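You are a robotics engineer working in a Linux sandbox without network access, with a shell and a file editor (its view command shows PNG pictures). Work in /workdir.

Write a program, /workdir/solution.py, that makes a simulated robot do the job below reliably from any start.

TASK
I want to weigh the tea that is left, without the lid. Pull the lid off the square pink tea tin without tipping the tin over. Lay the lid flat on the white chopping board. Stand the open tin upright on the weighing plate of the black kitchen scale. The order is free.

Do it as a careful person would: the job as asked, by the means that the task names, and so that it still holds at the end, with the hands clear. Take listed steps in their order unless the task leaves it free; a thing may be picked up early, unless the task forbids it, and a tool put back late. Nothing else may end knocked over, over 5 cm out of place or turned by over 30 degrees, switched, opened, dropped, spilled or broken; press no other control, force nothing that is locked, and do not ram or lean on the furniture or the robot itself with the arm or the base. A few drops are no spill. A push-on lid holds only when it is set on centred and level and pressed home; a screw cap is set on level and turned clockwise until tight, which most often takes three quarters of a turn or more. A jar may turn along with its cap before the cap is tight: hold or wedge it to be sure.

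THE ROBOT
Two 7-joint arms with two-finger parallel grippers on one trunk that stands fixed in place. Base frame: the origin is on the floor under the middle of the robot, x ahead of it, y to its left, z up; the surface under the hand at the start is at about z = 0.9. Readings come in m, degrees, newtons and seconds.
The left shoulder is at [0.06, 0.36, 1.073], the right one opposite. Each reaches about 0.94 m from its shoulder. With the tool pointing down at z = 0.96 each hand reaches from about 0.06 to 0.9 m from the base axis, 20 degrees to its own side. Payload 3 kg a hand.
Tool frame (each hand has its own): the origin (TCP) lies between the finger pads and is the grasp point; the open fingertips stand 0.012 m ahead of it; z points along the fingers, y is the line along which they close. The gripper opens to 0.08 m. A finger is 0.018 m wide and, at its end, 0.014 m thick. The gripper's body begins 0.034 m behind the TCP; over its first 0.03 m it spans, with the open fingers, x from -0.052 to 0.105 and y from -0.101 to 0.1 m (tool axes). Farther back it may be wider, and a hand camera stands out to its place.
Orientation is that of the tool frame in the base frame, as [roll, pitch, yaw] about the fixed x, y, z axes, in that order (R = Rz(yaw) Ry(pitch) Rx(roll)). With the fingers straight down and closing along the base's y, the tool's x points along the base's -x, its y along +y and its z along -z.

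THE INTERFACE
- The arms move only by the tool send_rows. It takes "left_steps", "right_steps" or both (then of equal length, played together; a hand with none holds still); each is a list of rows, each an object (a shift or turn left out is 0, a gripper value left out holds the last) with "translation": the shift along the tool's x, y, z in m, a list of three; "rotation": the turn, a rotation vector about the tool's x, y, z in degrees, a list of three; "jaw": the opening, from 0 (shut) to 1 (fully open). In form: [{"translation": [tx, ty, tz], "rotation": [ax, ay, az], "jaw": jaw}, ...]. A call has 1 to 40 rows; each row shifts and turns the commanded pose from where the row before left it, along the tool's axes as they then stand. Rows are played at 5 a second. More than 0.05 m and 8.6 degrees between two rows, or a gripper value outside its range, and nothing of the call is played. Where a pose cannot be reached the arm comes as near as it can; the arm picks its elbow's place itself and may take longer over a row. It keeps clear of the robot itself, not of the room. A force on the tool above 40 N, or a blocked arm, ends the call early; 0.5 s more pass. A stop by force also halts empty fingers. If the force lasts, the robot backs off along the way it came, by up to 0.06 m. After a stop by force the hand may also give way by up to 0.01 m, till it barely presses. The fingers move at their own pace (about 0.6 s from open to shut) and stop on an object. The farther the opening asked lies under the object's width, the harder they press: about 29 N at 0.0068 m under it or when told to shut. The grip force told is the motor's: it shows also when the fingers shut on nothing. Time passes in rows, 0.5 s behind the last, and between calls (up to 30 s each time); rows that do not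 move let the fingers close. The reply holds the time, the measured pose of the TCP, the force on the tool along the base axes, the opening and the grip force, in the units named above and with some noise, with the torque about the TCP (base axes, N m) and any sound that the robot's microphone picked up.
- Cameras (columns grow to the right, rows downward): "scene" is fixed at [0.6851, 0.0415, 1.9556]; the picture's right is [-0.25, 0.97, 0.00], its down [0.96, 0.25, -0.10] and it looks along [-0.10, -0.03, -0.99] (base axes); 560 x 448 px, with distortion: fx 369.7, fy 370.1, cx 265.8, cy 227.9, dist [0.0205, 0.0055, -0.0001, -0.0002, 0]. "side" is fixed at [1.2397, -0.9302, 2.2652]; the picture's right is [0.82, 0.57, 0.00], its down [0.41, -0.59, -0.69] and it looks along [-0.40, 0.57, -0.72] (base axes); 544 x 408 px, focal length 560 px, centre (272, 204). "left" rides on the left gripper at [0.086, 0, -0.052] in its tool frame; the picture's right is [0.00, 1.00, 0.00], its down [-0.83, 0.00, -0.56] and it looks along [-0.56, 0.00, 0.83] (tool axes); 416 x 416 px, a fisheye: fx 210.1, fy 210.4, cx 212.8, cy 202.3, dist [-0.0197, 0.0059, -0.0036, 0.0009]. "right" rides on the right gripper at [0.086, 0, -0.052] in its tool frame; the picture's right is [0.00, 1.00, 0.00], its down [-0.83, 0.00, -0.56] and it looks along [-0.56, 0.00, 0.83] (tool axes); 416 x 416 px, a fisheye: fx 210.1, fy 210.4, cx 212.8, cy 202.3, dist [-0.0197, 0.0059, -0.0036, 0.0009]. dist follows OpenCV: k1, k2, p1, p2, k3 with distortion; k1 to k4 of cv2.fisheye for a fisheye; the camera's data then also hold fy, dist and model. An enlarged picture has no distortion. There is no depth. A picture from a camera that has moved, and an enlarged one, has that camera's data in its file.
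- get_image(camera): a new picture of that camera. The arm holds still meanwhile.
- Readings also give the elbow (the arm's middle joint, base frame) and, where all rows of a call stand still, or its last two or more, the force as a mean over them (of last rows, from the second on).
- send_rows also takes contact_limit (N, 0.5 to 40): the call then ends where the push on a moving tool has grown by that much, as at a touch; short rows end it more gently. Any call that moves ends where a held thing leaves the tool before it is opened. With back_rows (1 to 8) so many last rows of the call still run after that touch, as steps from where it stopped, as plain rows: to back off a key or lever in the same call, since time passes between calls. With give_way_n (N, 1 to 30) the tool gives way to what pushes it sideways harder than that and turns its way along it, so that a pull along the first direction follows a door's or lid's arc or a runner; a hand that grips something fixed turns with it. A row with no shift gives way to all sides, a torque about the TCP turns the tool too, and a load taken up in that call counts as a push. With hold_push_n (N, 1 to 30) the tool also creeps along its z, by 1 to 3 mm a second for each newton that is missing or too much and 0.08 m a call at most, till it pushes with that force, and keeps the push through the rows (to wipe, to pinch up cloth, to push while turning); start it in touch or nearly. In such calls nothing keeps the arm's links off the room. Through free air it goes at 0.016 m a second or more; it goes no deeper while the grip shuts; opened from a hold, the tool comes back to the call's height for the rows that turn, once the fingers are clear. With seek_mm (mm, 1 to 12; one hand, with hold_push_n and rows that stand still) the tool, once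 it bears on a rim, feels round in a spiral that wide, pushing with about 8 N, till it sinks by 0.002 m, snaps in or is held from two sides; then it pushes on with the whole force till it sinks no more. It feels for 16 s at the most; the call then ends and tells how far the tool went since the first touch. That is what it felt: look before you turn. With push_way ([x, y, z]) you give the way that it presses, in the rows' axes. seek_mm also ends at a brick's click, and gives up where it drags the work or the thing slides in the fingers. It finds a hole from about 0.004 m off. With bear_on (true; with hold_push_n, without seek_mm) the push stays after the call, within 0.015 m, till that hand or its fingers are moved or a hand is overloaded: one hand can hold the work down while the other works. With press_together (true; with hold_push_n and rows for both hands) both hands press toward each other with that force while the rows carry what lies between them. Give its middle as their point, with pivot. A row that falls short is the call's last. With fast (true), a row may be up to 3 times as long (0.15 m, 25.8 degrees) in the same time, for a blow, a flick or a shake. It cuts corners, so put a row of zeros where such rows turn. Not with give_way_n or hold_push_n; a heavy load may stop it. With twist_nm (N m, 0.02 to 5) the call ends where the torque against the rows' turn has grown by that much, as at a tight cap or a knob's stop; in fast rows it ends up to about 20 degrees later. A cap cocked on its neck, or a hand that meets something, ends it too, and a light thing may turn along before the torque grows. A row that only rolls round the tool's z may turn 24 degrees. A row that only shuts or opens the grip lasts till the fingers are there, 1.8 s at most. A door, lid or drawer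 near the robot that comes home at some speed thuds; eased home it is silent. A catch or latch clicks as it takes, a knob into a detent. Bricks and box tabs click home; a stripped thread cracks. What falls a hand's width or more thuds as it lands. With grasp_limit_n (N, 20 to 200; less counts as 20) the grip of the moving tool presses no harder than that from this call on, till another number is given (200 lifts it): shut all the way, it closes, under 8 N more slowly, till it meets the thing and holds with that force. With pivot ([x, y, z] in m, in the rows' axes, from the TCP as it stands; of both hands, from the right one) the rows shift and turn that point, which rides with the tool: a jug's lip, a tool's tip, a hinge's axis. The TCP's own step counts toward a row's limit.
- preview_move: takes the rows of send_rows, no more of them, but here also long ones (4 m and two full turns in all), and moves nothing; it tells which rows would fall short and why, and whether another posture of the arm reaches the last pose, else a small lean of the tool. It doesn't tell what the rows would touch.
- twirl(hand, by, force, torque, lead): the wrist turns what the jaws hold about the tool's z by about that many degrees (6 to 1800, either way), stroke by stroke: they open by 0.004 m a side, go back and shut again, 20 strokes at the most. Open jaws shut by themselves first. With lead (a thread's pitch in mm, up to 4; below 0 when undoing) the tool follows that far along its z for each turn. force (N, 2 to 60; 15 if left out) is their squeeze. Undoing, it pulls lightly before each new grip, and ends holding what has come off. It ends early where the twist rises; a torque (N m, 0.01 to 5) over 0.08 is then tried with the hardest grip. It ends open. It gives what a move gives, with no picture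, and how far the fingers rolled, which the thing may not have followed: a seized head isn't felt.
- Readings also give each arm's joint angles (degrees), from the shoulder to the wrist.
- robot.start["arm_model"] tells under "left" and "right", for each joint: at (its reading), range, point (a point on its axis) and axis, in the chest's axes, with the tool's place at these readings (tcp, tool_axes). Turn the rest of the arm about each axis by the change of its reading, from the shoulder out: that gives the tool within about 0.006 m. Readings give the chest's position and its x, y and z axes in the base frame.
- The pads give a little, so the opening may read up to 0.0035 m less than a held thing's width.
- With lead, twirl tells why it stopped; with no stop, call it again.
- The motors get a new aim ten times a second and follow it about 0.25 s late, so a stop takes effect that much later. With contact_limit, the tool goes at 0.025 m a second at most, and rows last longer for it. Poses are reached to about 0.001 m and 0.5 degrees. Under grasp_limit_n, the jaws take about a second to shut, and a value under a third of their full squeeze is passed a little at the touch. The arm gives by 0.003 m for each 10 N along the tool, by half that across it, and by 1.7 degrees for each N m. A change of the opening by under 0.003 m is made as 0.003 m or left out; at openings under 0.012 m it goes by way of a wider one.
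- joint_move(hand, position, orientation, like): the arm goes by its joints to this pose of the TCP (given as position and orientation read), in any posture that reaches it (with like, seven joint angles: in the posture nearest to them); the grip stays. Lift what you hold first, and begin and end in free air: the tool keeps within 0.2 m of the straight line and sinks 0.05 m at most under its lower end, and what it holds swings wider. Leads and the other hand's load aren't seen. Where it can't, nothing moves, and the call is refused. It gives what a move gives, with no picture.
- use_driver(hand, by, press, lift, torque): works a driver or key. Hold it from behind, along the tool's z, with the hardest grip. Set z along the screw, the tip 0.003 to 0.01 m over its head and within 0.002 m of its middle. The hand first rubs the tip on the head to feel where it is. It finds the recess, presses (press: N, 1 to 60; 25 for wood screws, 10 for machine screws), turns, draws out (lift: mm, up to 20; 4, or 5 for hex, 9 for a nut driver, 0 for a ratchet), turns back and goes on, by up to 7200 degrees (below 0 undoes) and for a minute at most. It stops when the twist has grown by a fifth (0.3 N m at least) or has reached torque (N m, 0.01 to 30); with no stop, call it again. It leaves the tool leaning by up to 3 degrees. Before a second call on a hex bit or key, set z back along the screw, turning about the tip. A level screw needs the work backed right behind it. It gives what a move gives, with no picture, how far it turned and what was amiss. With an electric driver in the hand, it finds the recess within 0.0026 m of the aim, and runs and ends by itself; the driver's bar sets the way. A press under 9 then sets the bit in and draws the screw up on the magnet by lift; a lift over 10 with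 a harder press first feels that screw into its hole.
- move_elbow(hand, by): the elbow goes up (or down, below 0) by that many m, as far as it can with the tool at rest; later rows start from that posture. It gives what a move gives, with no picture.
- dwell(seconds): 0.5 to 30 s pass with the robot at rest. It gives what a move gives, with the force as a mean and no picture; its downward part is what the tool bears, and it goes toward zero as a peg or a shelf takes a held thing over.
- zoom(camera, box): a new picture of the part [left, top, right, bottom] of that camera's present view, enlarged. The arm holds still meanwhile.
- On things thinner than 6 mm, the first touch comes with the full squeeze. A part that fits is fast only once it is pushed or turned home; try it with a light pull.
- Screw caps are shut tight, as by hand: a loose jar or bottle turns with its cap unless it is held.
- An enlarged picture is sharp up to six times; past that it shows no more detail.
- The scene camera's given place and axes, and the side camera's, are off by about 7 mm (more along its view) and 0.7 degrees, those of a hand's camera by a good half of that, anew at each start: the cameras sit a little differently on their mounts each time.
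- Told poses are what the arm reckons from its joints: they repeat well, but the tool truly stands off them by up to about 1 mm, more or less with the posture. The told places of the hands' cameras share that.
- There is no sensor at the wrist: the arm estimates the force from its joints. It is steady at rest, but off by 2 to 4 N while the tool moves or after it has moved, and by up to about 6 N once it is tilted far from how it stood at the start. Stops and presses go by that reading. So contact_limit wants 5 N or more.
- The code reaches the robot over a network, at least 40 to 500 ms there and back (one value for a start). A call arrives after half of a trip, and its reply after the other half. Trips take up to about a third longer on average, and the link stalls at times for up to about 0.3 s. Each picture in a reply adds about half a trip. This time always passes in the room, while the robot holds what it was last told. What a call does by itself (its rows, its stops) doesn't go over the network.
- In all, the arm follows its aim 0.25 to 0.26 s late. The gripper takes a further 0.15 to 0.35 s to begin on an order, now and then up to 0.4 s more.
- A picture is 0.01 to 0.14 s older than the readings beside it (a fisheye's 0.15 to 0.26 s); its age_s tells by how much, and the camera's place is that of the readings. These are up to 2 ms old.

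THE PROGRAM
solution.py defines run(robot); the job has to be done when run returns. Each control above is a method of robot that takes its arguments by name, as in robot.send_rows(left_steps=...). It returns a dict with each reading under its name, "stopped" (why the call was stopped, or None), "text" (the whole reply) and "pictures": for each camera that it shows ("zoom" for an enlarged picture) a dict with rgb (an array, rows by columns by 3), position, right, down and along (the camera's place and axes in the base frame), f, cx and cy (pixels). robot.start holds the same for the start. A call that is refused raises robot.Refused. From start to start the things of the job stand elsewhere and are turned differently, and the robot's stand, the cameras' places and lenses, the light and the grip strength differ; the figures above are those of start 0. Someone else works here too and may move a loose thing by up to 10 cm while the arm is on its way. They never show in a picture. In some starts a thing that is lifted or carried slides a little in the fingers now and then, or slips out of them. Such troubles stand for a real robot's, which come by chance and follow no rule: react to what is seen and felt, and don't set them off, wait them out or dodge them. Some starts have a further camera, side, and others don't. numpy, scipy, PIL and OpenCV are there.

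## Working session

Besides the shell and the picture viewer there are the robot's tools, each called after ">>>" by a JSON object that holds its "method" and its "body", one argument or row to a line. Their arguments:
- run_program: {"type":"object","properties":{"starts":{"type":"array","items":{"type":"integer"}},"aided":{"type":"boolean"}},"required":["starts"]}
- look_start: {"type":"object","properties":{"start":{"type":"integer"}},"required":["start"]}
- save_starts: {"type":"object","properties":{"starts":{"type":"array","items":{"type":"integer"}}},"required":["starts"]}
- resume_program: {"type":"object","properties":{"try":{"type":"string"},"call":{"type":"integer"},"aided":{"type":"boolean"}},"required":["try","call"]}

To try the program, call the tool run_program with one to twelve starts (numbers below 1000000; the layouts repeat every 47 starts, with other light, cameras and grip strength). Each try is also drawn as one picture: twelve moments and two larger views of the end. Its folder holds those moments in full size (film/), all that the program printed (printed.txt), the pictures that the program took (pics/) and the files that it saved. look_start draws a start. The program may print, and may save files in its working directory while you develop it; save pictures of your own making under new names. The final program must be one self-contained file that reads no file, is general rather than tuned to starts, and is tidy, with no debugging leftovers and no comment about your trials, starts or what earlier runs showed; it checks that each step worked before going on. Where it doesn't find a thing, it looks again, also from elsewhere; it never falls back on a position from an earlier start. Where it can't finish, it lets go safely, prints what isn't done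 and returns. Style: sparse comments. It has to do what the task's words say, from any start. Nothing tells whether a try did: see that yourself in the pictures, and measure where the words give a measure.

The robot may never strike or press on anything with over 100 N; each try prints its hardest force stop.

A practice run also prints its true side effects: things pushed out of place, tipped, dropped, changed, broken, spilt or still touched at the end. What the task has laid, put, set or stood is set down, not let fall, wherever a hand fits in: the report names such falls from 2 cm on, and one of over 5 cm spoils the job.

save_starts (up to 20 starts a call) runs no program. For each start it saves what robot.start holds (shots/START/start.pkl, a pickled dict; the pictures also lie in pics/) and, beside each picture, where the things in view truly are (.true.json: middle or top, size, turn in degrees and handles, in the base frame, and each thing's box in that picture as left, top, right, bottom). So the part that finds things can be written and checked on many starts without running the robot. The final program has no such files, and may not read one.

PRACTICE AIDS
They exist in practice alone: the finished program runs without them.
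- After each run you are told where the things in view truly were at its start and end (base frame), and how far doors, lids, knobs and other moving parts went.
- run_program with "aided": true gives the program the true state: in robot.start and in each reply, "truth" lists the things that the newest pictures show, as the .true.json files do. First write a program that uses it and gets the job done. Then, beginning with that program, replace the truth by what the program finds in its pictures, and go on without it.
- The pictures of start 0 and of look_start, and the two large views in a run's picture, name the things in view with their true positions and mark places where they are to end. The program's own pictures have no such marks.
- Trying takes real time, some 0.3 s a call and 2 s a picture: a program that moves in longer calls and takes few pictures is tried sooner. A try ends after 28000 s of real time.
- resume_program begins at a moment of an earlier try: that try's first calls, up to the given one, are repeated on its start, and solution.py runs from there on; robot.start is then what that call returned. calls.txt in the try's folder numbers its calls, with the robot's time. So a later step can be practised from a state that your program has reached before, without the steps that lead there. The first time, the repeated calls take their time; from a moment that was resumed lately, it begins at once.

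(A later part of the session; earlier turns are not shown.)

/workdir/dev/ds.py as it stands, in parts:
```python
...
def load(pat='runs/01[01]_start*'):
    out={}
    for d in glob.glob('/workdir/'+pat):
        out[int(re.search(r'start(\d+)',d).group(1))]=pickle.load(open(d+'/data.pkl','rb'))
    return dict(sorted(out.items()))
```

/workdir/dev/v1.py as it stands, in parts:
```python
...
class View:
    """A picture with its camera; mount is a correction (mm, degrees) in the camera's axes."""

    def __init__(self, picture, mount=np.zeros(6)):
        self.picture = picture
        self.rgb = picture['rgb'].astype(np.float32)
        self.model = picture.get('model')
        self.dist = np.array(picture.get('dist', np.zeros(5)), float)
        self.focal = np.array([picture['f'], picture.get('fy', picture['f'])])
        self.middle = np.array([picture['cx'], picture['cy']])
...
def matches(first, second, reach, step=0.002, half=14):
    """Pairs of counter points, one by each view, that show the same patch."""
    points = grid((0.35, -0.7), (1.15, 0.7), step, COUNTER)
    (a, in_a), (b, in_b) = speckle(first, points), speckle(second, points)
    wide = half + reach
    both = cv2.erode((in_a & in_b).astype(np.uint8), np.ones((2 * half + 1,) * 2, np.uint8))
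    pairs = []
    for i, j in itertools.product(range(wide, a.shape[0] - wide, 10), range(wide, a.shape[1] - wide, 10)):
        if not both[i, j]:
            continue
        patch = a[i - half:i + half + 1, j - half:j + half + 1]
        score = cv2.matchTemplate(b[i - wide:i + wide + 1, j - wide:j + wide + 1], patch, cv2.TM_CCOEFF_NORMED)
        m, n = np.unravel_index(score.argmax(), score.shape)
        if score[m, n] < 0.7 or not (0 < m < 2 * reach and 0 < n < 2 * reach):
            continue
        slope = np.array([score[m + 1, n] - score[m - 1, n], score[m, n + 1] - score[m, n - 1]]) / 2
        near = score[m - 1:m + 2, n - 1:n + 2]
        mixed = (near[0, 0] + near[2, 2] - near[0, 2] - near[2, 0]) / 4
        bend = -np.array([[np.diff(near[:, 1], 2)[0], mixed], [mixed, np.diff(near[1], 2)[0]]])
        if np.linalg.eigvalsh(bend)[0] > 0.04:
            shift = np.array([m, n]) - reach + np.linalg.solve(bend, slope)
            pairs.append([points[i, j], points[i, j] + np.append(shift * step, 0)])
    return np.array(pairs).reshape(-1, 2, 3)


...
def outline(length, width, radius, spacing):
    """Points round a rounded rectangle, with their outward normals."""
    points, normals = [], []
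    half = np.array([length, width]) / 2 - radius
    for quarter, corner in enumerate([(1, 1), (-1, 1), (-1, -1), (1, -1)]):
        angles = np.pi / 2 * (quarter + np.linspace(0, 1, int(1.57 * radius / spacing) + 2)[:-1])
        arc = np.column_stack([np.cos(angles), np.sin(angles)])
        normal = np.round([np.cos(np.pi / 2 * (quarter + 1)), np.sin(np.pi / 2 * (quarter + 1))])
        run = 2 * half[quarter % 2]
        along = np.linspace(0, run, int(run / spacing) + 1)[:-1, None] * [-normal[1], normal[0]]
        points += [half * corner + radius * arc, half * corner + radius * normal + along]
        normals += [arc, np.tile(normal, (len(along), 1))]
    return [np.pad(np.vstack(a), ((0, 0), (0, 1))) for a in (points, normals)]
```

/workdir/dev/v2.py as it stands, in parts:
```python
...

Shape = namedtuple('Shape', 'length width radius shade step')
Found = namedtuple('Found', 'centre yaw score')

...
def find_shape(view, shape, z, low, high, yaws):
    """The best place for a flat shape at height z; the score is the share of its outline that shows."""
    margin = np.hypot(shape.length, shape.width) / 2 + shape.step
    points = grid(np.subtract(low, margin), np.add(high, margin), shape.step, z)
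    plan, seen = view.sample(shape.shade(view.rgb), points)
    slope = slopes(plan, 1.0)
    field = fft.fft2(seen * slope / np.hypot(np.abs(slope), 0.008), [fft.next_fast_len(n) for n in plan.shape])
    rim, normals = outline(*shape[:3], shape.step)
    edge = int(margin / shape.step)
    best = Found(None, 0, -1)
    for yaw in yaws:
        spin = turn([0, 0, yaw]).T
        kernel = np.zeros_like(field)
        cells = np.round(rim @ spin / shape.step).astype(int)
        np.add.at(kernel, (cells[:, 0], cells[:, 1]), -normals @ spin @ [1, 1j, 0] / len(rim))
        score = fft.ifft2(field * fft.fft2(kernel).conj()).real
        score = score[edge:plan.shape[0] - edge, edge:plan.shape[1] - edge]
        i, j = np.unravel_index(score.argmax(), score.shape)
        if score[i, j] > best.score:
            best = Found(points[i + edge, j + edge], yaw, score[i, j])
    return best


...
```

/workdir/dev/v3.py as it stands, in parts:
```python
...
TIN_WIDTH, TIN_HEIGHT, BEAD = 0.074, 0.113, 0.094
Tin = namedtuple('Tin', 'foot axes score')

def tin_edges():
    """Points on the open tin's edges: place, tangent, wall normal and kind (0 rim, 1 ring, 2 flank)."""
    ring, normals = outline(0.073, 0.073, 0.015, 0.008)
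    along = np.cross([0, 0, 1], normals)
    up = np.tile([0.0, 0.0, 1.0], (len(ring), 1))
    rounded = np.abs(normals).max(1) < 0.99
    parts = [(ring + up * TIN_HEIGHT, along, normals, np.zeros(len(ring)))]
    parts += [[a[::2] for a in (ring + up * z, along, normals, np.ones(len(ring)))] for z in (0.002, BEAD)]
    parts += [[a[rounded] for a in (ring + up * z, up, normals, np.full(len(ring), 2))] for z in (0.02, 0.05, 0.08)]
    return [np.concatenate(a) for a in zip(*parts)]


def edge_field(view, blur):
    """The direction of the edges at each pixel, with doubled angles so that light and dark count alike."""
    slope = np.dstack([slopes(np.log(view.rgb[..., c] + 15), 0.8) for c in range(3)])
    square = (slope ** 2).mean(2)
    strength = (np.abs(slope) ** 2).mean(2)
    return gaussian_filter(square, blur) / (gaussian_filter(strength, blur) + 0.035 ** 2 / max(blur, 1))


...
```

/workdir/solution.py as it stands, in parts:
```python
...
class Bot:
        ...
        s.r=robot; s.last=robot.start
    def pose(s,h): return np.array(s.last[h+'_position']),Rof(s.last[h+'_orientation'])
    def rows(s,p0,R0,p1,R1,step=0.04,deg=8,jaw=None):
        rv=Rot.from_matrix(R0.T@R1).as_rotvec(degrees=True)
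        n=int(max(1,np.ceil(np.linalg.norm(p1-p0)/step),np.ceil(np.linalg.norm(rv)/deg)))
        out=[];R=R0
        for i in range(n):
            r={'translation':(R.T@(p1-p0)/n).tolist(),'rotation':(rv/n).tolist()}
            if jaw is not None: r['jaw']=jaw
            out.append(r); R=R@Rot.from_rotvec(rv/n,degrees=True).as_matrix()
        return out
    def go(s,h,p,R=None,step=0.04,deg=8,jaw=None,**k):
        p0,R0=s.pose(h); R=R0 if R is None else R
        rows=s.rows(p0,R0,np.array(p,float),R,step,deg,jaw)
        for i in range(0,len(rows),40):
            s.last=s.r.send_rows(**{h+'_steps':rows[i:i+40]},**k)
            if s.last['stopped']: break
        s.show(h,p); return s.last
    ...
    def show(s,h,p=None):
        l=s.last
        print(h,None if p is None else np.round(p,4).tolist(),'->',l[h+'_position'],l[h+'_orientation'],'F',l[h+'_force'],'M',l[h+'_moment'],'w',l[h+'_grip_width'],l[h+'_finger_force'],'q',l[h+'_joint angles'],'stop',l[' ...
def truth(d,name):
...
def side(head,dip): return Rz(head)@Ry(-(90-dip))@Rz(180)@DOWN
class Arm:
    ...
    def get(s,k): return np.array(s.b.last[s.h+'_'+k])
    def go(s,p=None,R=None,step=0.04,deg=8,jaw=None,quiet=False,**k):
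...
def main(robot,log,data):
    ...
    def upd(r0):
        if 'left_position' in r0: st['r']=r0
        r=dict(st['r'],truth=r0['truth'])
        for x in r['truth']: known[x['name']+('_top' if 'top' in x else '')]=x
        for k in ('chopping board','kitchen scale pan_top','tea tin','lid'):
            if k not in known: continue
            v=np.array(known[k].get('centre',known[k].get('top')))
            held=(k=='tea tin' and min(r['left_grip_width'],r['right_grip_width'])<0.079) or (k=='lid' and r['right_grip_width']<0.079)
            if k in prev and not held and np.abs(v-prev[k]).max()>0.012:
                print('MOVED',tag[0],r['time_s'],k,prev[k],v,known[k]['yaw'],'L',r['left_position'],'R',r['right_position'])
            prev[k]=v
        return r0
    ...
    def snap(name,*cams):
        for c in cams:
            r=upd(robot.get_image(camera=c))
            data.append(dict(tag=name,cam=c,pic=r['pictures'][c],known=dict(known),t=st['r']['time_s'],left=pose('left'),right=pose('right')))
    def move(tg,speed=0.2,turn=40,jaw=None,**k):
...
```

```bash
cd /workdir && cat > dev/main.py <<'E'
"""Pulls the lid off the tea tin, stands the tin on the scale and lays the lid on the chopping board.

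The right hand takes the lid by its top plate, which only just fits the jaws, so both hand cameras
are first calibrated on the counter's pattern. The left hand holds and carries the tin from the side.
"""
import itertools
from collections import namedtuple

import cv2
import numpy as np
from scipy import fft
from scipy.ndimage import gaussian_filter
from scipy.optimize import least_squares
from scipy.spatial.transform import Rotation

UP = np.array([0.0, 0.0, 1.0])
COUNTER, BOARD_TOP, SCALE_TOP = 0.900, 0.912, 0.918
TIN_HEIGHT, TIN_BEAD, CLOSED_TOP = 0.113, 0.094, 1.016
LID_HEIGHT, LID_PLATE, LID_BEVEL = 0.018, 0.077, 0.0024
PLATE_OFFSET = 0.018                       # the weighing plate lies behind the scale's middle
LID_GRIP = 0.0095                          # TCP over the lid's top
TIN_GRIP = np.array([-0.010, 0.0, 0.071])  # TCP from the tin's foot: ahead, left, up
OPEN, REACH = 0.08, 0.76

Shape = namedtuple('Shape', 'length width radius shade step')
Found = namedtuple('Found', 'centre yaw score')
Tin = namedtuple('Tin', 'foot axes score')


class Unfinished(Exception):
    pass


# ---------------------------------------------------------------- geometry

def turn(vector):
    return Rotation.from_rotvec(vector, degrees=True).as_matrix()


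def spin(yaw):
    return turn([0, 0, yaw])


def downward(yaw, pitch=0, roll=0):
    """Tool axes with the fingers pointing down."""
    return spin(yaw) @ turn([0, pitch, 0]) @ turn([roll, 0, 0]) @ np.diag([-1.0, 1.0, -1.0])


def sideways(heading, dip=0):
    """Tool axes with the fingers pointing along a heading and the camera on top."""
    return spin(heading) @ turn([0, dip, 0]) @ np.array([[0, 0, 1.0], [0, -1, 0], [1, 0, 0]])


def heading_of(vector):
    return np.degrees(np.arctan2(vector[1], vector[0]))


def squared_to(yaw, near):
    """The yaw nearest to another that a square can't tell from this one."""
    return near + (yaw - near + 45) % 90 - 45


def at_height(point, z):
    return np.array([point[0], point[1], z])


def apart(a, b):
    return np.hypot(a[0] - b[0], a[1] - b[1])


def clearance(point, thing, shape):
    """How far a point lies outside a thing's rectangle; below 0 inside."""
    beyond = np.abs((point - thing.centre) @ spin(thing.yaw))[:2] - np.array(shape[:2]) / 2
    return np.linalg.norm(np.maximum(beyond, 0)) + min(beyond.max(), 0)


def lean(tin):
    return np.degrees(np.arccos(min(tin.axes[2, 2], 1)))


def lowest(tin):
    return tin.foot[2] - 0.037 * np.abs(tin.axes[2, :2]).sum()


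def grid(low, high, step, z):
    x, y = np.meshgrid(np.arange(low[0], high[0], step), np.arange(low[1], high[1], step), indexing='ij')
    return np.dstack([x, y, np.full_like(x, z)])


def outline(length, width, radius, spacing):
    """Points round a rounded rectangle, with their outward normals."""
    points, normals = [], []
    half = np.array([length, width]) / 2 - radius
    for quarter, corner in enumerate([(1, 1), (-1, 1), (-1, -1), (1, -1)]):
        angles = np.pi / 2 * (quarter + np.linspace(0, 1, int(1.57 * radius / spacing) + 2))
        arc = np.column_stack([np.cos(angles), np.sin(angles)])
        arc, normal, run = arc[:-1], arc[-1], 2 * half[quarter % 2]
        along = np.linspace(0, run, int(run / spacing) + 1)[:-1, None] * [-normal[1], normal[0]]
        points += [half * corner + radius * arc, half * corner + radius * normal + along]
        normals += [arc, np.tile(normal, (len(along), 1))]
    return [np.pad(np.vstack(a), ((0, 0), (0, 1))) for a in (points, normals)]


# ---------------------------------------------------------------- cameras

class View:
    """A picture with its camera; mount is a correction (mm, degrees) in the camera's axes."""

    def __init__(self, picture, mount=np.zeros(6)):
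        self.rgb = picture['rgb'].astype(np.float32)
        self.fisheye = picture.get('model') == 'fisheye'
        self.dist = picture.get('dist', np.zeros(5))
        self.focal = np.array([picture['f'], picture.get('fy', picture['f'])])
        self.middle = np.array([picture['cx'], picture['cy']])
        self.told = np.array(picture['position']), np.column_stack([picture[k] for k in ('right', 'down', 'along')])
        self.place, self.axes = self.mounted(mount)

    def mounted(self, mount):
        place, axes = self.told
        return place + axes @ mount[:3] / 1000, axes @ turn(mount[3:])

    def project(self, points):
        local = (points - self.place) @ self.axes
        xy, z, k = local[..., :2], local[..., 2:], self.dist
        if self.fisheye:
            r = np.maximum(np.linalg.norm(xy, axis=-1, keepdims=True), 1e-9)
            a = np.minimum(np.arctan2(r, z), 1.5)
            xy = xy / r * a * np.polyval([k[3], k[2], k[1], k[0], 1], a * a)
        else:
            xy = np.clip(xy / np.maximum(z, 1e-3), -1.2, 1.2)
            xy = xy * np.polyval([k[4], k[1], k[0], 1], np.sum(xy * xy, -1, keepdims=True))
        return self.middle + self.focal * xy

    def shows(self, pixels, fingers=True):
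        """Which pixels show the room, rather than nothing or the hand itself."""
        u, v = pixels[..., 0], pixels[..., 1]
        rows, columns = self.rgb.shape[:2]
        inside = (u > 1) & (v > 1) & (u < columns - 2) & (v < rows - 2)
        if not self.fisheye:
            return inside
        u, v = np.abs(u - self.middle[0]), v - self.middle[1]
        finger = fingers & (u > 62) & (v > 42 + np.maximum(u - 115, 0) * 0.8)
        return inside & (np.hypot(u, v) < 208) & (v < 135 - 0.0012 * u * u) & ~finger

    def sample(self, image, points):
        pixels = self.project(points).astype(np.float32)
        return cv2.remap(image, pixels, None, cv2.INTER_LINEAR), self.shows(pixels)


def speckle(view, points):
    """The counter's pattern as seen from above, freed of the lighting."""
    grey, seen = view.sample(np.log(view.rgb.mean(2) + 12), points)
    offset = view.place - points
    seen &= np.linalg.norm(offset[..., :2], axis=2) < 1.3 * offset[..., 2]
    return cv2.GaussianBlur(grey, (0, 0), 1) - cv2.GaussianBlur(grey, (0, 0), 5), seen


def matches(first, second, reach, step=0.002, half=14):
    """Pairs of counter points, one by each view, that show the same patch."""
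    points = grid((0.35, -0.7), (1.15, 0.7), step, COUNTER)
    (a, in_a), (b, in_b) = speckle(first, points), speckle(second, points)
    both = cv2.erode((in_a & in_b).astype(np.uint8), np.ones((2 * half + 1,) * 2, np.uint8))
    wide, pairs = half + reach, []
    for i, j in itertools.product(*[range(wide, n - wide, 10) for n in a.shape]):
        if not both[i, j]:
            continue
        patch = a[i - half:i + half + 1, j - half:j + half + 1]
        score = cv2.matchTemplate(b[i - wide:i + wide + 1, j - wide:j + wide + 1], patch, cv2.TM_CCOEFF_NORMED)
        m, n = np.unravel_index(score.argmax(), score.shape)
        if score[m, n] < 0.7 or not (0 < m < 2 * reach and 0 < n < 2 * reach):
            continue
        peak = score[m - 1:m + 2, n - 1:n + 2]
        slope = np.array([peak[2, 1] - peak[0, 1], peak[1, 2] - peak[1, 0]]) / 2
        mixed = (peak[0, 0] + peak[2, 2] - peak[0, 2] - peak[2, 0]) / 4
        bend = -np.array([[np.diff(peak[:, 1], 2)[0], mixed], [mixed, np.diff(peak[1], 2)[0]]])
        if np.linalg.eigvalsh(bend)[0] > 0.04:
            shift = np.array([m, n]) - reach + np.linalg.solve(bend, slope)
            pairs.append([points[i, j], points[i, j] + np.append(shift * step, 0)])
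    return np.array(pairs).reshape(-1, 2, 3)


def find_mount(pictures):
    """The correction that makes a hand camera's views of the counter agree, and how many patches then do."""
    def landing(view, rays, guess):
        place, axes = view.mounted(guess)
        rays = rays @ axes.T
        return place[:2] + rays[:, :2] * (COUNTER - place[2]) / rays[:, 2:]

    def gaps(guess):
        return 1000 * np.vstack([landing(*a, guess) - landing(*b, guess) for a, b in sightings])

    mount = np.zeros(6)
    for reach, tolerances in ((12, (4, 1, 0.5)), (3, (0.5,))):
        sightings = []
        for pair in itertools.combinations([View(p, mount) for p in pictures], 2):
            points = matches(*pair, reach)
            sightings.append([(v, (points[:, i] - v.place) @ v.axes) for i, v in enumerate(pair)])
        for tolerance in tolerances:
            mount = least_squares(lambda g: np.append(gaps(g), g / [8, 8, 8, 1, 1, 1]), mount,
                                  loss='cauchy', f_scale=tolerance).x
    return mount, np.sum(np.linalg.norm(gaps(mount), axis=1) < 1)


# ---------------------------------------------------------------- finding things

def pinkness(rgb):
    return (rgb[..., 0] + rgb[..., 2] - 2 * rgb[..., 1]) / (rgb.sum(2) + 60)


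def lightness(rgb):
    return np.log(rgb.mean(2) + 12) / 3


def darkness(rgb):
    return -lightness(rgb)


LID = Shape(0.075, 0.075, 0.015, pinkness, 0.002)
BOARD = Shape(0.30, 0.20, 0.002, lightness, 0.003)
SCALE = Shape(0.22, 0.17, 0.018, darkness, 0.003)


def slopes(image, blur):
    image = cv2.GaussianBlur(image, (0, 0), blur)
    return np.gradient(image, axis=0) + 1j * np.gradient(image, axis=1)


def find_shape(view, shape, z, low, high, yaws):
    """The best place for a flat shape at height z; the score is the share of its outline that shows."""
    margin = np.hypot(shape.length, shape.width) / 2 + shape.step
    points = grid(np.subtract(low, margin), np.add(high, margin), shape.step, z)
    plan, seen = view.sample(shape.shade(view.rgb), points)
    slope = slopes(plan, 1)
    field = fft.fft2(seen * slope / np.hypot(np.abs(slope), 0.008), [fft.next_fast_len(n) for n in plan.shape])
    rim, normals = outline(*shape[:3], shape.step)
    edge = int(margin / shape.step)
    best = Found(None, 0, -1)
    for yaw in yaws:
        kernel = np.zeros_like(field)
        cells = np.round(rim @ spin(-yaw) / shape.step).astype(int)
        np.add.at(kernel, (cells[:, 0], cells[:, 1]), -normals @ spin(-yaw) @ [1, 1j, 0] / len(rim))
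        score = fft.ifft2(field * fft.fft2(kernel).conj()).real
        score = score[edge:plan.shape[0] - edge, edge:plan.shape[1] - edge]
        i, j = np.unravel_index(score.argmax(), score.shape)
        if score[i, j] > best.score:
            best = Found(points[i + edge, j + edge], yaw, score[i, j])
    return best


def find_board(view):
    return find_shape(view, BOARD, BOARD_TOP, (0.35, -0.15), (0.8, 0.5), range(0, 180, 3))


def find_scale(view):
    return find_shape(view, SCALE, SCALE_TOP, (0.6, -0.1), (1.05, 0.45), range(-60, 61, 2))


def find_lid(view, heights, low, high):
    return max((find_shape(view, LID, z, low, high, range(0, 90, 6)) for z in heights), key=lambda f: f.score)


def measure_lid(view, lid):
    """Fits the lid's outline closely, in a view from above; its apparent size gives its height."""
    centre, yaw = lid.centre, lid.yaw
    pink = view.rgb @ np.float32([1, -2, 1])
    for reach in (0.008, 0.004, 0.003, 0.003):
        rim, normals = [a @ spin(-yaw) for a in outline(*LID[:3], 0.002)]
        offsets = np.linspace(-reach, reach, 41)
        across, _ = view.sample(pink, centre + rim[:, None] + offsets[:, None] * normals[:, None])
        fall = -gaussian_filter(across, 1.5, order=(0, 1), mode=('wrap', 'nearest'))
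        weight = np.maximum(fall - 0.6 * fall.max(1, keepdims=True), 0) + 1e-9
        gaps = weight @ offsets / weight.sum(1)
        terms = np.column_stack([normals[:, :2], np.cross(rim, normals)[:, 2], np.ones(len(rim))])
        fit = least_squares(lambda p: 1000 * (terms @ p - gaps), np.zeros(4), loss='cauchy', f_scale=130 * reach)
        dx, dy, twist, growth = fit.x
        centre = view.place + (centre + [dx, dy, 0] - view.place) / (1 + 2 * growth / LID.width)
        yaw += np.degrees(twist)
    return Found(centre + LID_BEVEL * UP, yaw, np.mean(np.abs(fit.fun) < 0.8))


def tin_edges():
    """Points on the open tin's edges: place, tangent, wall normal and kind (0 rim, 1 ring, 2 flank)."""
    ring, normals = outline(0.073, 0.073, 0.015, 0.008)
    along, up, one = np.cross(UP, normals), np.tile(UP, (len(ring), 1)), np.ones(len(ring))
    rounded = np.abs(normals).max(1) < 0.99
    parts = [(ring + up * TIN_HEIGHT, along, normals, 0 * one)]
    parts += [[a[::2] for a in (ring + up * z, along, normals, one)] for z in (0.002, TIN_BEAD)]
    parts += [[a[rounded] for a in (ring + up * z, up, normals, 2 * one)] for z in (0.02, 0.05, 0.08)]
    return [np.concatenate(a) for a in zip(*parts)]


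def edge_field(view, blur):
    """The direction of the edges at each pixel, with doubled angles so that light and dark count alike."""
    slope = np.dstack([slopes(np.log(view.rgb[..., c] + 15), 0.8) for c in range(3)])
    strength = gaussian_filter((np.abs(slope) ** 2).mean(2), blur)
    return gaussian_filter((slope ** 2).mean(2), blur) / (strength + 0.035 ** 2 / blur)


def fit_tin(views, guess, spread, count=3000):
    """Searches round a guess for the open tin's pose; spread is in m and degrees, in the tin's axes."""
    points, tangents, normals, kind = tin_edges()

    def poses(shifts):
        axes = guess.axes @ turn(shifts[:, 3:])
        return guess.foot + (TIN_HEIGHT * UP + shifts[:, :3]) @ guess.axes.T - TIN_HEIGHT * axes[..., 2], axes

    def rate(shifts, view, field):
        feet, axes = poses(shifts)
        axes = axes.transpose(0, 2, 1)
        places = feet[:, None] + points @ axes
        sight = view.place - places
        facing = np.sum(normals @ axes * sight, 2) / np.linalg.norm(sight, axis=2)
        weight = np.select([kind == 0, kind == 1], [1, facing > 0.1], np.maximum(1 - np.abs(facing) / 0.3, 0))
        pixels = view.project(places)
        way = (view.project(places + 0.001 * tangents @ axes) - pixels) @ [1j, 1] + 1e-9
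        seen = view.shows(pixels, fingers=False)
        u, v = np.moveaxis(np.round(pixels * seen[..., None]).astype(int), 2, 0)
        match = -(field[v, u] * way.conj() / way).real
        return np.sum(weight * seen * match, 1) / np.sum(weight * (seen | (kind == 0)), 1)

    random = np.random.default_rng(0)
    shifts = random.normal(size=(count, 6)) * spread
    for blur, sizes in ((3, (200, 150, 100)), (2, (80, 60, 40)), (1, (30, 20, 15, 10))):
        fields = [edge_field(view, blur) for view in views]
        for size in sizes:
            score = np.mean([rate(shifts, *pair) for pair in zip(views, fields)], 0)
            score -= 0.004 * np.sum((shifts / spread) ** 2, 1)
            best = shifts[np.argsort(-score)[:size]]
            a, b, c = best[random.integers(size, size=(3, count // 4))]
            shifts = np.vstack([best, a + (b - c) * random.uniform(0, 0.7, (len(a), 1))])
    feet, axes = poses(best[:1])
    return Tin(feet[0], axes[0], score.max())


# ---------------------------------------------------------------- the hands

class Hand:
    def __init__(self, robot, readings, name, side, lookouts):
        self.robot, self.readings, self.name, self.lookouts = robot, readings, name, lookouts
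        self.shoulder = (0.06, 0.36 * side)
        self.lid_yaw = -90 * side
        self.mount = np.zeros(6)
        self.aim = 0.0

    @property
    def position(self):
        return np.array(self.readings[self.name + '_position'])

    @property
    def axes(self):
        return Rotation.from_euler('xyz', self.readings[self.name + '_orientation'], degrees=True).as_matrix()

    @property
    def width(self):
        return self.readings[self.name + '_grip_width']

    @property
    def holds(self):
        return self.width > 0.0705 and self.readings[self.name + '_finger_force'] > 5

    def reaches(self, point):
        return apart(point, self.shoulder) < REACH

    def send(self, rows, **limits):
        reply = self.robot.send_rows(**{self.name + '_steps': rows}, **limits)
        self.readings.update(reply)
        return reply['stopped']

    def move(self, position, axes=None, speed=0.2, touch=None):
        """Goes in a straight line; False where a touch or a slip ended the move."""
        now, shift = self.axes, position - self.position
        twist = np.zeros(3) if axes is None else Rotation.from_matrix(now.T @ axes).as_rotvec(degrees=True)
        count = int(max(np.linalg.norm(shift) / speed, np.linalg.norm(twist) / (15 + 120 * speed)) / 0.2) + 1
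        count = min(count, 38)
        rows = []
        for share in np.ones(count) / count if touch else np.r_[0.5, np.ones(count - 1), 0.5, 0] / count:
            rows.append({'translation': (share * shift @ now).tolist(), 'rotation': (share * twist).tolist()})
            now = now @ turn(share * twist)
        stopped = self.send(rows, contact_limit=touch) if touch else self.send(rows)
        if stopped and not touch and 'left the tool' not in stopped:
            raise Unfinished(f'the {self.name} arm was stopped on its way')
        return not stopped

    def shift(self, by, **how):
        return self.move(self.position + by, **how)

    def travel(self, position, axes):
        """Goes up first and down last, so that the way across is clear."""
        top = max(self.position[2], position[2])
        if self.position[2] < min(top, 1.1) - 0.005:
            self.move(at_height(self.position, min(top, 1.1)))
        self.move(at_height(position, min(top, max(position[2], 1.1))), axes)
        if self.position[2] > position[2] + 0.005:
            self.move(position, axes)

    def set_down(self, drop):
        """Lowers what it holds till that touches, expected after the given drop; False if it never does."""
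        expected = self.position[2] - drop
        if drop > 0.02:
            self.move(at_height(self.position, expected + 0.016), speed=0.15)
        for _ in range(3):
            touched = not self.move(at_height(self.position, expected - 0.008), speed=0.01, touch=5)
            if self.position[2] < expected + 0.005 or not self.holds:
                break
        return touched

    def jaws(self, width):
        self.send([{'jaw': width / OPEN}])

    def picture(self):
        return self.robot.get_image(camera=self.name)['pictures'][self.name]

    def look(self):
        return View(self.picture(), self.mount)

    def look_around(self):
        for position, axes in self.lookouts:
            self.travel(np.array(position), axes)
            yield self.look()

    def calibrate(self):
        pictures = [self.robot.start['pictures'][self.name]]
        for position, axes in reversed(self.lookouts):
            self.travel(np.array(position), axes)
            pictures.append(self.picture())
        self.mount, agreed = find_mount(pictures)
        if agreed < 40:
            raise Unfinished(f'the {self.name} camera could not be calibrated')


# ---------------------------------------------------------------- the job

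def first_seen(find, views, name):
    for view in views:
        thing = find(view)
        if thing.score > 0.75:
            return thing
    raise Unfinished(f'the {name} was not found')


class Job:
    def __init__(self, robot):
        self.robot = robot
        readings = dict(robot.start)
        self.left = Hand(robot, readings, 'left', 1, [
            ((0.63, 0.2, 1.3), downward(0, -15)), ((0.7, 0.25, 1.17), downward(-20, -20)),
            ((0.55, 0.3, 1.2), downward(-70, 0, -25))])
        self.right = Hand(robot, readings, 'right', -1, [
            ((0.54, -0.2, 1.25), downward(95, -10)), ((0.52, -0.3, 1.2), downward(45, -15)),
            ((0.58, -0.33, 1.17), downward(-10, -10))])
        self.board = self.scale = self.lid = self.hold = None

    @property
    def plate(self):
        return self.scale.centre + PLATE_OFFSET * spin(self.scale.yaw)[:, 0]

    def fixed_view(self):
        return View(self.robot.get_image(camera='scene')['pictures']['scene'])

    def survey(self):
        for_board, for_scale = itertools.tee(self.left.look_around())
        self.board = first_seen(find_board, for_board, 'chopping board')
        self.scale = first_seen(find_scale, for_scale, 'scale')

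    # -- the lid

    def view_lid(self, hand, lid):
        """Measures the lid from straight above, where it shows no glare; None if it isn't there."""
        yaw = hand.lid_yaw
        for _ in range(3):
            yaw = squared_to(lid.yaw, yaw)
            axes = downward(yaw)
            hand.travel(at_height(lid.centre - 0.075 * axes[:, 0], max(lid.centre[2] + 0.115, 1.06)), axes)
            view = hand.look()
            lid = find_lid(view, [lid.centre[2]], lid.centre[:2] - 0.12, lid.centre[:2] + 0.12)
            if lid.score < 0.55:
                return None
            lid = measure_lid(view, lid)
            lid = lid._replace(yaw=squared_to(lid.yaw, yaw))
            if not COUNTER < lid.centre[2] < CLOSED_TOP + 0.04:
                return None
            if lid.score > 0.6 and apart(lid.centre, view.place) < 0.028 and abs(lid.yaw - yaw) < 15:
                return lid
        return None

    def seek_lid(self, hand, heights):
        """Looks for the lid where it was last, and then from elsewhere."""
        def guesses():
            if self.lid:
                yield self.lid
            for view in itertools.chain(hand.look_around(), (self.fixed_view() for _ in range(1))):
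                guess = find_lid(view, heights, (0.33, -0.62), (self.scale.centre[0] - 0.05, 0.5))
                if guess.score > 0.55 and hand.reaches(guess.centre):
                    yield guess

        for guess in guesses():
            lid = self.view_lid(hand, guess)
            if lid:
                self.lid = lid
                return lid
        raise Unfinished('the lid was not found')

    def take_lid(self, hand, heights, offset=0.0):
        """Lowers the open jaws round the lid's top plate; where a fingertip lands on it, aims anew."""
        for miss, trial in enumerate((0, 0.0013, -0.0013, 0.0026, -0.0026, 0, 0.004, -0.004)):
            lid = self.seek_lid(hand, heights) if miss else self.lid
            axes = downward(lid.yaw)
            spot = lid.centre + axes @ [offset, hand.aim + trial, 0]
            hand.travel(spot + 0.027 * UP, axes)
            hand.move(spot + 0.022 * UP, axes)
            hand.move(spot + 0.003 * UP, axes, speed=0.01, touch=6)
            hand.jaws(0.068)
            if hand.holds and abs(hand.width - LID_PLATE) < 0.0015:
                hand.aim += trial
                return
            hand.jaws(OPEN)
        raise Unfinished('the lid could not be gripped')

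    def release_lid(self, hand, top):
        """Sets down what the hand still holds by the lid, with the lid's top at that height, and lets go."""
        if hand.holds:
            hand.set_down(hand.position[2] - LID_GRIP - top)
        hand.jaws(OPEN)
        self.lid = Found(at_height(hand.position, top), heading_of(hand.axes[:, 0]), 1)
        hand.shift(0.02 * UP, speed=0.05)

    def bring_tin(self):
        """Moves the closed tin to a clear spot that both hands reach, square to the robot."""
        hand = self.right
        lid = self.seek_lid(hand, [CLOSED_TOP])
        spot = np.array([np.median([lid.centre[0], self.board.centre[0], self.plate[0] - 0.285]), -0.19, 0])
        while clearance(spot, self.board, BOARD) < 0.09:
            spot[1] -= 0.01
        for _ in range(5):
            if apart(lid.centre, spot) < 0.02 and abs(squared_to(lid.yaw, 0)) < 6:
                return
            self.take_lid(hand, [CLOSED_TOP])
            if hand.shift(0.016 * UP, speed=0.03):
                hand.move(at_height(spot, hand.position[2]), downward(hand.lid_yaw), speed=0.08)
            self.release_lid(hand, CLOSED_TOP)
            lid = self.seek_lid(hand, [CLOSED_TOP])
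        raise Unfinished('the tin could not be brought within reach of both hands')

    def pull_lid(self):
        left, right = self.left, self.right
        offset = 0.012  # keeps the two hands apart
        for _ in range(4):
            self.take_lid(right, [CLOSED_TOP], offset)
            away = at_height(right.axes[:, 0], 0)
            if not left.holds:
                self.survey()
                tin = Tin(at_height(right.position - offset * away, COUNTER), spin(heading_of(away)), 1)
                left.move(tin.foot - 0.2 * away + 0.2 * UP, sideways(heading_of(away), 25))
                self.face_tin(tin)
                if not self.grip_tin(tin):
                    right.jaws(OPEN)
                    self.seek_lid(right, [CLOSED_TOP])
                    continue
            over_tin = self.lid
            if right.shift(0.028 * UP, speed=0.015) and right.shift(0.01 * away, speed=0.025, touch=8):
                right.shift(0.11 * away, speed=0.15)
            if right.holds and apart(right.position, over_tin.centre) > 0.1:
                right.set_down(right.position[2] - LID_GRIP - COUNTER - LID_HEIGHT)
                self.lid = Found(at_height(right.position, COUNTER + LID_HEIGHT), over_tin.yaw, 1)
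                return
            self.release_lid(right, CLOSED_TOP)
            self.lid = self.view_lid(right, over_tin)
            if not self.lid or self.lid.centre[2] < CLOSED_TOP - 0.03:
                right.travel(*map(np.array, right.lookouts[1]))
                return
        raise Unfinished('the lid did not come off')

    def lay_lid(self):
        low, hand = [COUNTER + LID_HEIGHT + 0.006], self.right
        for _ in range(7):
            along = spin(self.board.yaw)[:, 0]
            spots = [s for s in (self.board.centre, self.board.centre - 0.045 * along) if hand.reaches(s)]
            if not hand.holds:
                hand.jaws(OPEN)
                lid = self.seek_lid(hand, low)
                if not spots and hand is self.right and self.left.reaches(lid.centre):
                    self.park(hand)
                    hand = self.left
                    continue
                self.take_lid(hand, low)
            spot, top = (spots[0], BOARD_TOP) if spots else (self.handover_spot(), COUNTER)
            yaw = squared_to(self.board.yaw, hand.lid_yaw)
            if hand.move(at_height(hand.position, BOARD_TOP + LID_HEIGHT + LID_GRIP + 0.01), speed=0.05):
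                hand.move(at_height(spot, hand.position[2]), downward(yaw), speed=0.08)
            self.release_lid(hand, top + LID_HEIGHT)
            if self.lid_lies_on_board(hand):
                return
        raise Unfinished('the lid could not be laid on the board')

    def handover_spot(self):
        """A place on the counter from which the left hand can take the lid on."""
        spot = self.board.centre.copy()
        while clearance(spot, self.board, BOARD) < 0.07 or not self.right.reaches(spot):
            spot[1] -= 0.01
        return spot

    def lid_lies_on_board(self, hand):
        hand.travel(at_height(hand.position, 1.2), downward(hand.lid_yaw, -20))
        view = hand.look()
        board = find_board(view)
        if board.score > 0.75:
            self.board = board
        near = self.lid.centre[:2]
        lid = find_lid(view, [BOARD_TOP + LID_HEIGHT], near - 0.15, near + 0.15)
        if lid.score < 0.6:
            return False
        self.lid = lid
        return clearance(lid.centre, self.board, BOARD) < -0.06

    # -- the open tin

    def grip_pose(self, tin):
        """The fingers lie along the tin's sides and point level, also where the tin leans."""
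        near = heading_of(self.left.axes[:, 2])
        faces = [sign * tin.axes[:, i] for i in (0, 1) for sign in (1, -1)]
        across = max(faces, key=lambda face: -face @ spin(near)[:, 1])
        ahead = np.cross(UP, across) / np.hypot(*across[:2])
        position = tin.foot + TIN_GRIP[0] * ahead + TIN_GRIP[2] * tin.axes[:, 2]
        position[2] = max(position[2], COUNTER + TIN_GRIP[2])
        return position, np.column_stack([np.cross(across, ahead), across, ahead])

    def face_tin(self, tin):
        position, axes = self.grip_pose(tin)
        self.left.move(position - 0.08 * axes[:, 2], axes, speed=0.1)

    def grip_tin(self, tin):
        hand = self.left
        position, axes = self.grip_pose(tin)
        hand.move(position, axes, speed=0.025, touch=7)
        if np.linalg.norm(hand.position - position) < 0.012:
            hand.jaws(0)
            if hand.holds and hand.width < 0.077:
                self.hold = Tin((tin.foot - hand.position) @ hand.axes, hand.axes.T @ tin.axes, 1)
                return True
        self.let_go_of_tin()
        return False

    def let_go_of_tin(self):
        self.left.jaws(OPEN)
        self.left.shift(-0.075 * self.left.axes[:, 2], speed=0.05)

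    def held_tin(self):
        """Where the tin is if it still sits in the fingers as it last did."""
        hand = self.left
        return Tin(hand.position + hand.axes @ self.hold.foot, hand.axes @ self.hold.axes, 1)

    def check_hold(self):
        """Measures how the tin sits in the fingers now; None if they have lost it."""
        hand, guess = self.left, self.held_tin()
        if not hand.holds:
            return None
        view = hand.look()
        fallen = guess._replace(foot=at_height(guess.foot + 0.006 * hand.axes[:, 2], COUNTER + 0.008))
        tin = max(fit_tin([view], guess, np.array([0.004, 0.002, 0.004, 2, 3, 3]), 1200),
                  fit_tin([view], fallen, np.array([0.01, 0.003, 0.008, 4, 6, 5])), key=lambda t: t.score)
        if tin.score < 0.5:
            return guess
        self.hold = Tin((tin.foot - hand.position) @ hand.axes, hand.axes.T @ tin.axes, 1)
        return tin

    def see_tin(self, guess):
        """Finds the tin, let go of, from low down and from higher up."""
        hand = self.left
        start, heading, views = hand.position, heading_of(hand.axes[:, 2]), [hand.look()]
        for back, rise, dip in ((0.05, 0.08, 20), (0.08, 0.15, 30)):
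            hand.move(start - back * spin(heading)[:, 0] + rise * UP, sideways(heading, dip), speed=0.1)
            views.append(hand.look())
            tin = fit_tin(views, guess, np.array([0.02, 0.02, 0.008, 9, 9, 15]) * (len(views) - 1), 6000)
            if tin.score > 0.55 and lean(tin) < 30:
                return tin
        raise Unfinished('the open tin was not found standing')

    def retake_tin(self, tin):
        for _ in range(3):
            self.face_tin(tin)
            closer = fit_tin([self.left.look()], tin, np.array([0.002, 0.002, 0.002, 1, 1, 2]), 1200)
            if closer.score > 0.5 and self.grip_tin(tin):
                return
            tin = self.see_tin(tin)
        raise Unfinished('the open tin could not be gripped')

    def ground(self, point):
        """The height of the level surface round a point; None near an edge or on the scale."""
        from_board = clearance(point, self.board, BOARD)
        if clearance(point, self.scale, SCALE) < 0.055 or -0.035 < from_board < 0.055:
            return None
        return BOARD_TOP if from_board < 0 else COUNTER

    def check_scale(self):
        """Makes sure that the scale is where it was, with the right hand's camera if the fixed one can't."""
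        seen = find_scale(self.fixed_view())
        if seen.score > 0.68 and apart(seen.centre, self.scale.centre) < 0.03:
            return
        hand = self.right
        if hand.holds:
            self.release_lid(hand, COUNTER + LID_HEIGHT)
        hand.travel(at_height(hand.position, 1.3), hand.axes)
        for x in (0.66, 0.72):
            hand.move(np.array([x, -0.1, 1.3]), downward(55, -5))
            seen = find_scale(hand.look())
            if seen.score > 0.7:
                self.scale = seen
                break
        self.park(hand)

    def carry_tin(self):
        """Carries the tin to the weighing plate, checking the grip after each short stretch.

        It enters over the middle of the scale's front, clear of the button. False if the tin was let go of.
        """
        hand, checked = self.left, False
        for _ in range(60):
            tin = self.check_hold()
            if not tin:
                return False
            slid = np.linalg.norm(hand.position - self.grip_pose(tin)[0]) > 0.008 or lean(tin) > 6
            if slid and self.ground(tin.foot):
                hand.set_down(lowest(tin) - self.ground(tin.foot))
                return False
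            entry = self.plate - 0.19 * spin(self.scale.yaw)[:, 0]
            behind, beside, _ = (tin.foot - self.plate) @ spin(self.scale.yaw)
            entering = behind > -0.205 and abs(beside) < 0.015 + 0.3 * max(behind + 0.19, 0)
            if entering and not checked:
                self.check_scale()
                checked = True
                continue
            goal = self.plate if entering else entry
            rest = apart(tin.foot, goal)
            if entering and rest < 0.008:
                hand.set_down(lowest(tin) - SCALE_TOP)
                return True
            rise = (SCALE_TOP if clearance(tin.foot, self.scale, SCALE) < 0.1 else BOARD_TOP) + 0.009 - lowest(tin)
            if rise > 0.004:
                hand.shift(rise * UP, speed=0.04)
                continue
            stretch = min(rest, 0.03 if entering else 0.04)
            foot = tin.foot + at_height(goal - tin.foot, 0) * stretch / max(rest, 1e-6) + rise * UP
            heading = np.interp(rest - stretch + (0 if entering else 0.19), (0, 0.19, 0.55), (-40, -50, -90))
            now = heading_of(hand.axes[:, 2])
            axes = sideways(np.clip(heading, now - 8, now + 8))
            hand.move(foot - axes @ self.hold.foot, axes, speed=0.05)
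        raise Unfinished('the tin did not get to the scale')

    def stand_tin(self):
        hand = self.left
        for _ in range(8):
            arrived = self.carry_tin()
            guess = self.held_tin()
            self.let_go_of_tin()
            tin = self.see_tin(guess._replace(axes=spin(heading_of(hand.axes[:, 2]))))
            if arrived:
                back = hand.position, hand.axes
                self.park(hand)
                self.survey()
                if lean(tin) < 6 and apart(tin.foot, self.plate) < 0.025:
                    return
                self.park(hand)
                hand.move(np.array([0.55, 0.45, 1.2]), sideways(-40, 30))
                hand.move(*back)
            self.retake_tin(tin)
        raise Unfinished('the tin could not be stood on the weighing plate')

    def park(self, hand):
        if abs(hand.axes[2, 2]) < 0.7:
            hand.move(np.array([0.55, 0.45, 1.2]), sideways(-40, 30))
        hand.travel(np.array([0.5, 1.2 * hand.shoulder[1], 1.25]), downward(0))

    def prepare(self):
        self.left.calibrate()
        self.survey()
        self.right.calibrate()
        self.bring_tin()

    def clear_hands(self):
        """Sets down whatever is still held and takes the hands away."""
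        for hand in (self.left, self.right):
            if hand.holds:
                hand.set_down(0)
            hand.jaws(OPEN)
            if hand.position[2] < 1.1:
                hand.shift(-0.08 * hand.axes[:, 2], speed=0.05)
            self.park(hand)


def run(robot):
    job = Job(robot)
    try:
        job.prepare()
        job.pull_lid()
        job.stand_tin()
        job.park(job.left)
        job.lay_lid()
        print('Done.')
    except Unfinished as trouble:
        print('Not done:', trouble)
    job.clear_hands()
E
cat > dev/wrap.py <<'E'


# ======== development wrapper ========
import pickle, sys, traceback
_run = run
_log = None
_known = {}
_DATA = []
def _f(a, n=3): return np.round(np.array(a, float), n).tolist()
def _who():
    f = sys._getframe(2); names = []
    while f:
        if isinstance(f.f_locals.get('self'), Job) and f.f_code.co_name[0] != '<': names.append(f.f_code.co_name)
        f = f.f_back
    return '/'.join(names[::-1][-3:])
def _note(*a): print(*a, file=_log, flush=True)
class _Robot:
    def __init__(s, r):
        s.r = r; s.start = r.start; s.Refused = r.Refused; s.last = r.start; s.truth(r.start); s.hook = None
    def truth(s, r):
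        for x in r.get('truth') or []: _known[x['name'] + ('_top' if 'top' in x else '')] = x
    def send_rows(s, **k):
        r = s.r.send_rows(**k); s.truth(r); s.last = r
        h = 'left' if 'left_steps' in k else 'right'; rows = k[h + '_steps']
        extra = [x[:60] for x in r['text'].split('\n') if not x.startswith(('left', 'right', 'chest', 'time', 'stopped'))]
        rel = ''
        for n in ('tea tin', 'lid'):
            if n in _known:
                d = (np.array(_known[n]['centre']) - r[h + '_position']) @ Rotation.from_euler('xyz', r[h + '_orientation'], degrees=True).as_matrix()
                if np.linalg.norm(d) < 0.06 and (n == 'lid') == (abs(abs(r[h + '_orientation'][0]) - 180) < 20 and abs(r[h + '_orientation'][1]) < 30): rel += f" {n}{_f(d * 1000, 1)}t{_known[n]['tilt']}"
        st = r['stopped'] or ''
        _note(f"{r['time_s']:.1f} {_who()} {h[0]} {'J' if 'jaw' in rows[0] else ''}{_f(r[h + '_position'], 4)} w{r[h + '_grip_width']}{rel}", 'touch' if 'as much as' in st and 'other arm' not in st else st[:110], extra or '')
        return r
    def get_image(s, camera):
        r = s.r.get_image(camera=camera); s.truth(r)
        _DATA.append(dict(tag=_who(), cam=camera, pic=r['pictures'][camera], known=dict(_known), t=s.last['time_s']))
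        return r
def _traced(name, show):
    fn = globals()[name]
    def g(*a, **k):
        out = fn(*a, **k); _note('   ', name, f'#{len(_DATA) - 1}', show(out)); return out
    globals()[name] = g
def _err(name, p):
    return f" err{_f((p - _known[name].get('top', _known[name].get('centre'))) * 1000, 1)}" if name in _known else ''
_traced('find_mount', lambda o: f'{_f(o[0], 2)} {o[1]}')
for _n, _t in (('find_board', 'chopping board_top'), ('find_scale', 'kitchen scale'), ('find_lid', 'lid'), ('measure_lid', 'lid')):
    _traced(_n, lambda o, t=_t: f'{_f(o.centre, 4)} yaw{o.yaw:.1f} s{o.score:.2f}' + _err(t, o.centre - (0.009 * UP if t != 'chopping board_top' else 0)))
_traced('fit_tin', lambda o: f'{_f(o.foot)} lean{lean(o):.0f} s{o.score:.2f}' + _err('tea tin', o.foot + 0.0563 * o.axes[:, 2]))
def run(robot):
    global _log
    _log = open('log.txt', 'w')
    try: _run(_Robot(robot))
    except Exception: traceback.print_exc(file=sys.stdout)
    finally: pickle.dump(_DATA, open('data.pkl', 'wb'))
E
cat dev/main.py dev/wrap.py > solution.py; python3 -c "import solution"; python3 - <<'E'
import pickle,glob
for f in sorted(glob.glob('/workdir/shots/*/start.pkl'))[:20]:
    d=pickle.load(open(f,'rb')); print(f.split('/')[-2],d['left_position'],d['right_position'],d['left_orientation'][2],d['right_orientation'][2],end=' | ')
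E
```

```text
0 [0.5059, 0.1328, 1.172] [0.5638, -0.2741, 1.2186] -179.9 -180.0 | 1 [0.5835, 0.0536, 1.2262] [0.3969, -0.3374, 1.1868] 180.0 -180.0 | 10 [0.5244, 0.0346, 1.1499] [0.4339, -0.3936, 1.1703] -179.9 180.0 | 11 [0.4764, 0.0923, 1.1729] [0.4152, -0.36, 1.1552] -180.0 179.8 | 12 [0.5723, 0.3436, 1.2242] [0.551, -0.2705, 1.216] 180.0 -179.9 | 13 [0.4746, 0.1003, 1.2265] [0.4676, -0.2964, 1.1806] 180.0 180.0 | 14 [0.5227, 0.0835, 1.1919] [0.5238, -0.3607, 1.1646] -180.0 -180.0 | 15 [0.517, 0.1985, 1.1858] [0.5012, -0.2849, 1.1785] -180.0 -180.0 | 16 [0.541, 0.123, 1.1593] [0.4498, -0.3159, 1.2148] -179.9 180.0 | 17 [0.5514, 0.1373, 1.1463] [0.5036, -0.2667, 1.1826] -180.0 -180.0 | 18 [0.4728, 0.2048, 1.1778] [0.5447, -0.2037, 1.1777] -180.0 179.9 | 19 [0.4905, 0.1741, 1.1938] [0.6118, -0.2654, 1.1464] -180.0 179.9 | 2 [0.5458, 0.0111, 1.254] [0.4274, -0.3996, 1.1966] 180.0 180.0 | 3 [0.5774, 0.1082, 1.2366] [0.4841, -0.3039, 1.2036] 180.0 180.0 | 4 [0.6143, 0.2293, 1.2201] [0.5407, -0.2579, 1.1661] 179.9 180.0 | 5 [0.5018, 0.1935, 1.2186] [0.4673, -0.2955, 1.2276] 180.0 180.0 | 6 [0.5388, 0.2159, 1.1856] [0.4852, -0.1787, 1.2315] -179.9 180.0 | 7 [0.5651, 0.0578, 1.2333] [0.5038, -0.3581, 1.2282] -180.0 180.0 | 8 [0.5314, 0.1099, 1.1793] [0.454, -0.3984, 1.2106] -179.9 -180.0 | 9 [0.5742, 0.2431, 1.1533] [0.4866, -0.2572, 1.2347] -180.0 -180.0 | 
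```

>>> {"method": "run_program", "body": {
  "starts": [5,6],
  "aided": true
}}

```text
start 5: the program ran to its end; ended at 239 s after 144 calls; force stops 0; side effects: none; picture: runs/012_start5/film.png
truly, at the start (base frame, m): tea tin middle [0.591, -0.179, 0.956], turned -144.0 degrees; lid middle [0.591, -0.179, 1.007], turned -144.0 degrees; chopping board top [0.515, 0.067, 0.912], turned 86.0 degrees; kitchen scale pan top [0.808, 0.251, 0.918], turned -86.0 degrees; chopping board middle [0.515, 0.067, 0.906], turned 86.0 degrees; kitchen scale tare button middle [0.708, 0.189, 0.919], slid to -0.0 (shut 0.0, open 0.002); spoon middle [0.682, -0.415, 0.909], turned 85.0 degrees; deep china bowl middle [0.718, -0.162, 0.926], turned -90.0 degrees; kitchen scale middle [0.79, 0.25, 0.909], turned -86.0 degrees; glass sugar bowl middle [0.77, -0.288, 0.926], turned -90.0 degrees
truly, at the end (base frame, m): tea tin middle [0.804, 0.25, 0.974], turned -130.0 degrees; lid middle [0.515, 0.069, 0.921], turned 177.0 degrees; chopping board top [0.515, 0.067, 0.912], turned 86.0 degrees; kitchen scale pan top [0.808, 0.251, 0.918], turned -86.0 degrees; spoon middle [0.682, -0.415, 0.909], turned 85.0 degrees; glass sugar bowl middle [0.77, -0.288, 0.926], turned -90.0 degrees; fluted glass bowl middle [0.809, -0.393, 0.928], turned -90.0 degrees
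truly, parts that move: kitchen scale tare button slides from 0 (shut) to 2 (open) mm: -0 at the start, -0 to -0 on the way, -0 at the end
Done.

start 6: the program ran to its end; ended at 252 s after 171 calls; force stops 0; side effects: none; picture: runs/012_start6/film.png
truly, at the start (base frame, m): tea tin middle [0.522, -0.172, 0.956], turned 94.0 degrees; lid middle [0.522, -0.172, 1.007], turned 94.0 degrees; chopping board top [0.568, 0.334, 0.912], turned -102.0 degrees; kitchen scale pan top [0.858, 0.201, 0.918], turned -86.0 degrees; chopping board middle [0.568, 0.334, 0.906], turned -102.0 degrees; kitchen scale tare button middle [0.758, 0.139, 0.919], slid to -0.0 (shut 0.0, open 0.002); kitchen scale middle [0.84, 0.2, 0.909], turned -86.0 degrees; deep china bowl middle [0.768, -0.212, 0.926], turned -90.0 degrees; ladle middle [0.83, 0.365, 0.93], turned -2.0 degrees
truly, at the end (base frame, m): tea tin middle [0.855, 0.194, 0.974], turned 140.0 degrees; lid middle [0.566, -0.31, 0.909], turned 89.0 degrees; chopping board top [0.568, 0.334, 0.912], turned -102.0 degrees; kitchen scale pan top [0.858, 0.201, 0.918], turned -86.0 degrees; chopping board middle [0.568, 0.334, 0.906], turned -102.0 degrees; spoon middle [0.732, -0.465, 0.909], turned 85.0 degrees
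truly, parts that move: kitchen scale tare button slides from 0 (shut) to 2 (open) mm: -0 at the start, -0 to -0 on the way, -0 at the end; top counter drawer slides from 0 (shut) to 475 (open) mm: 0 at the start, 0 to 0 on the way, 0 at the end
Not done: the chopping board was not found
```

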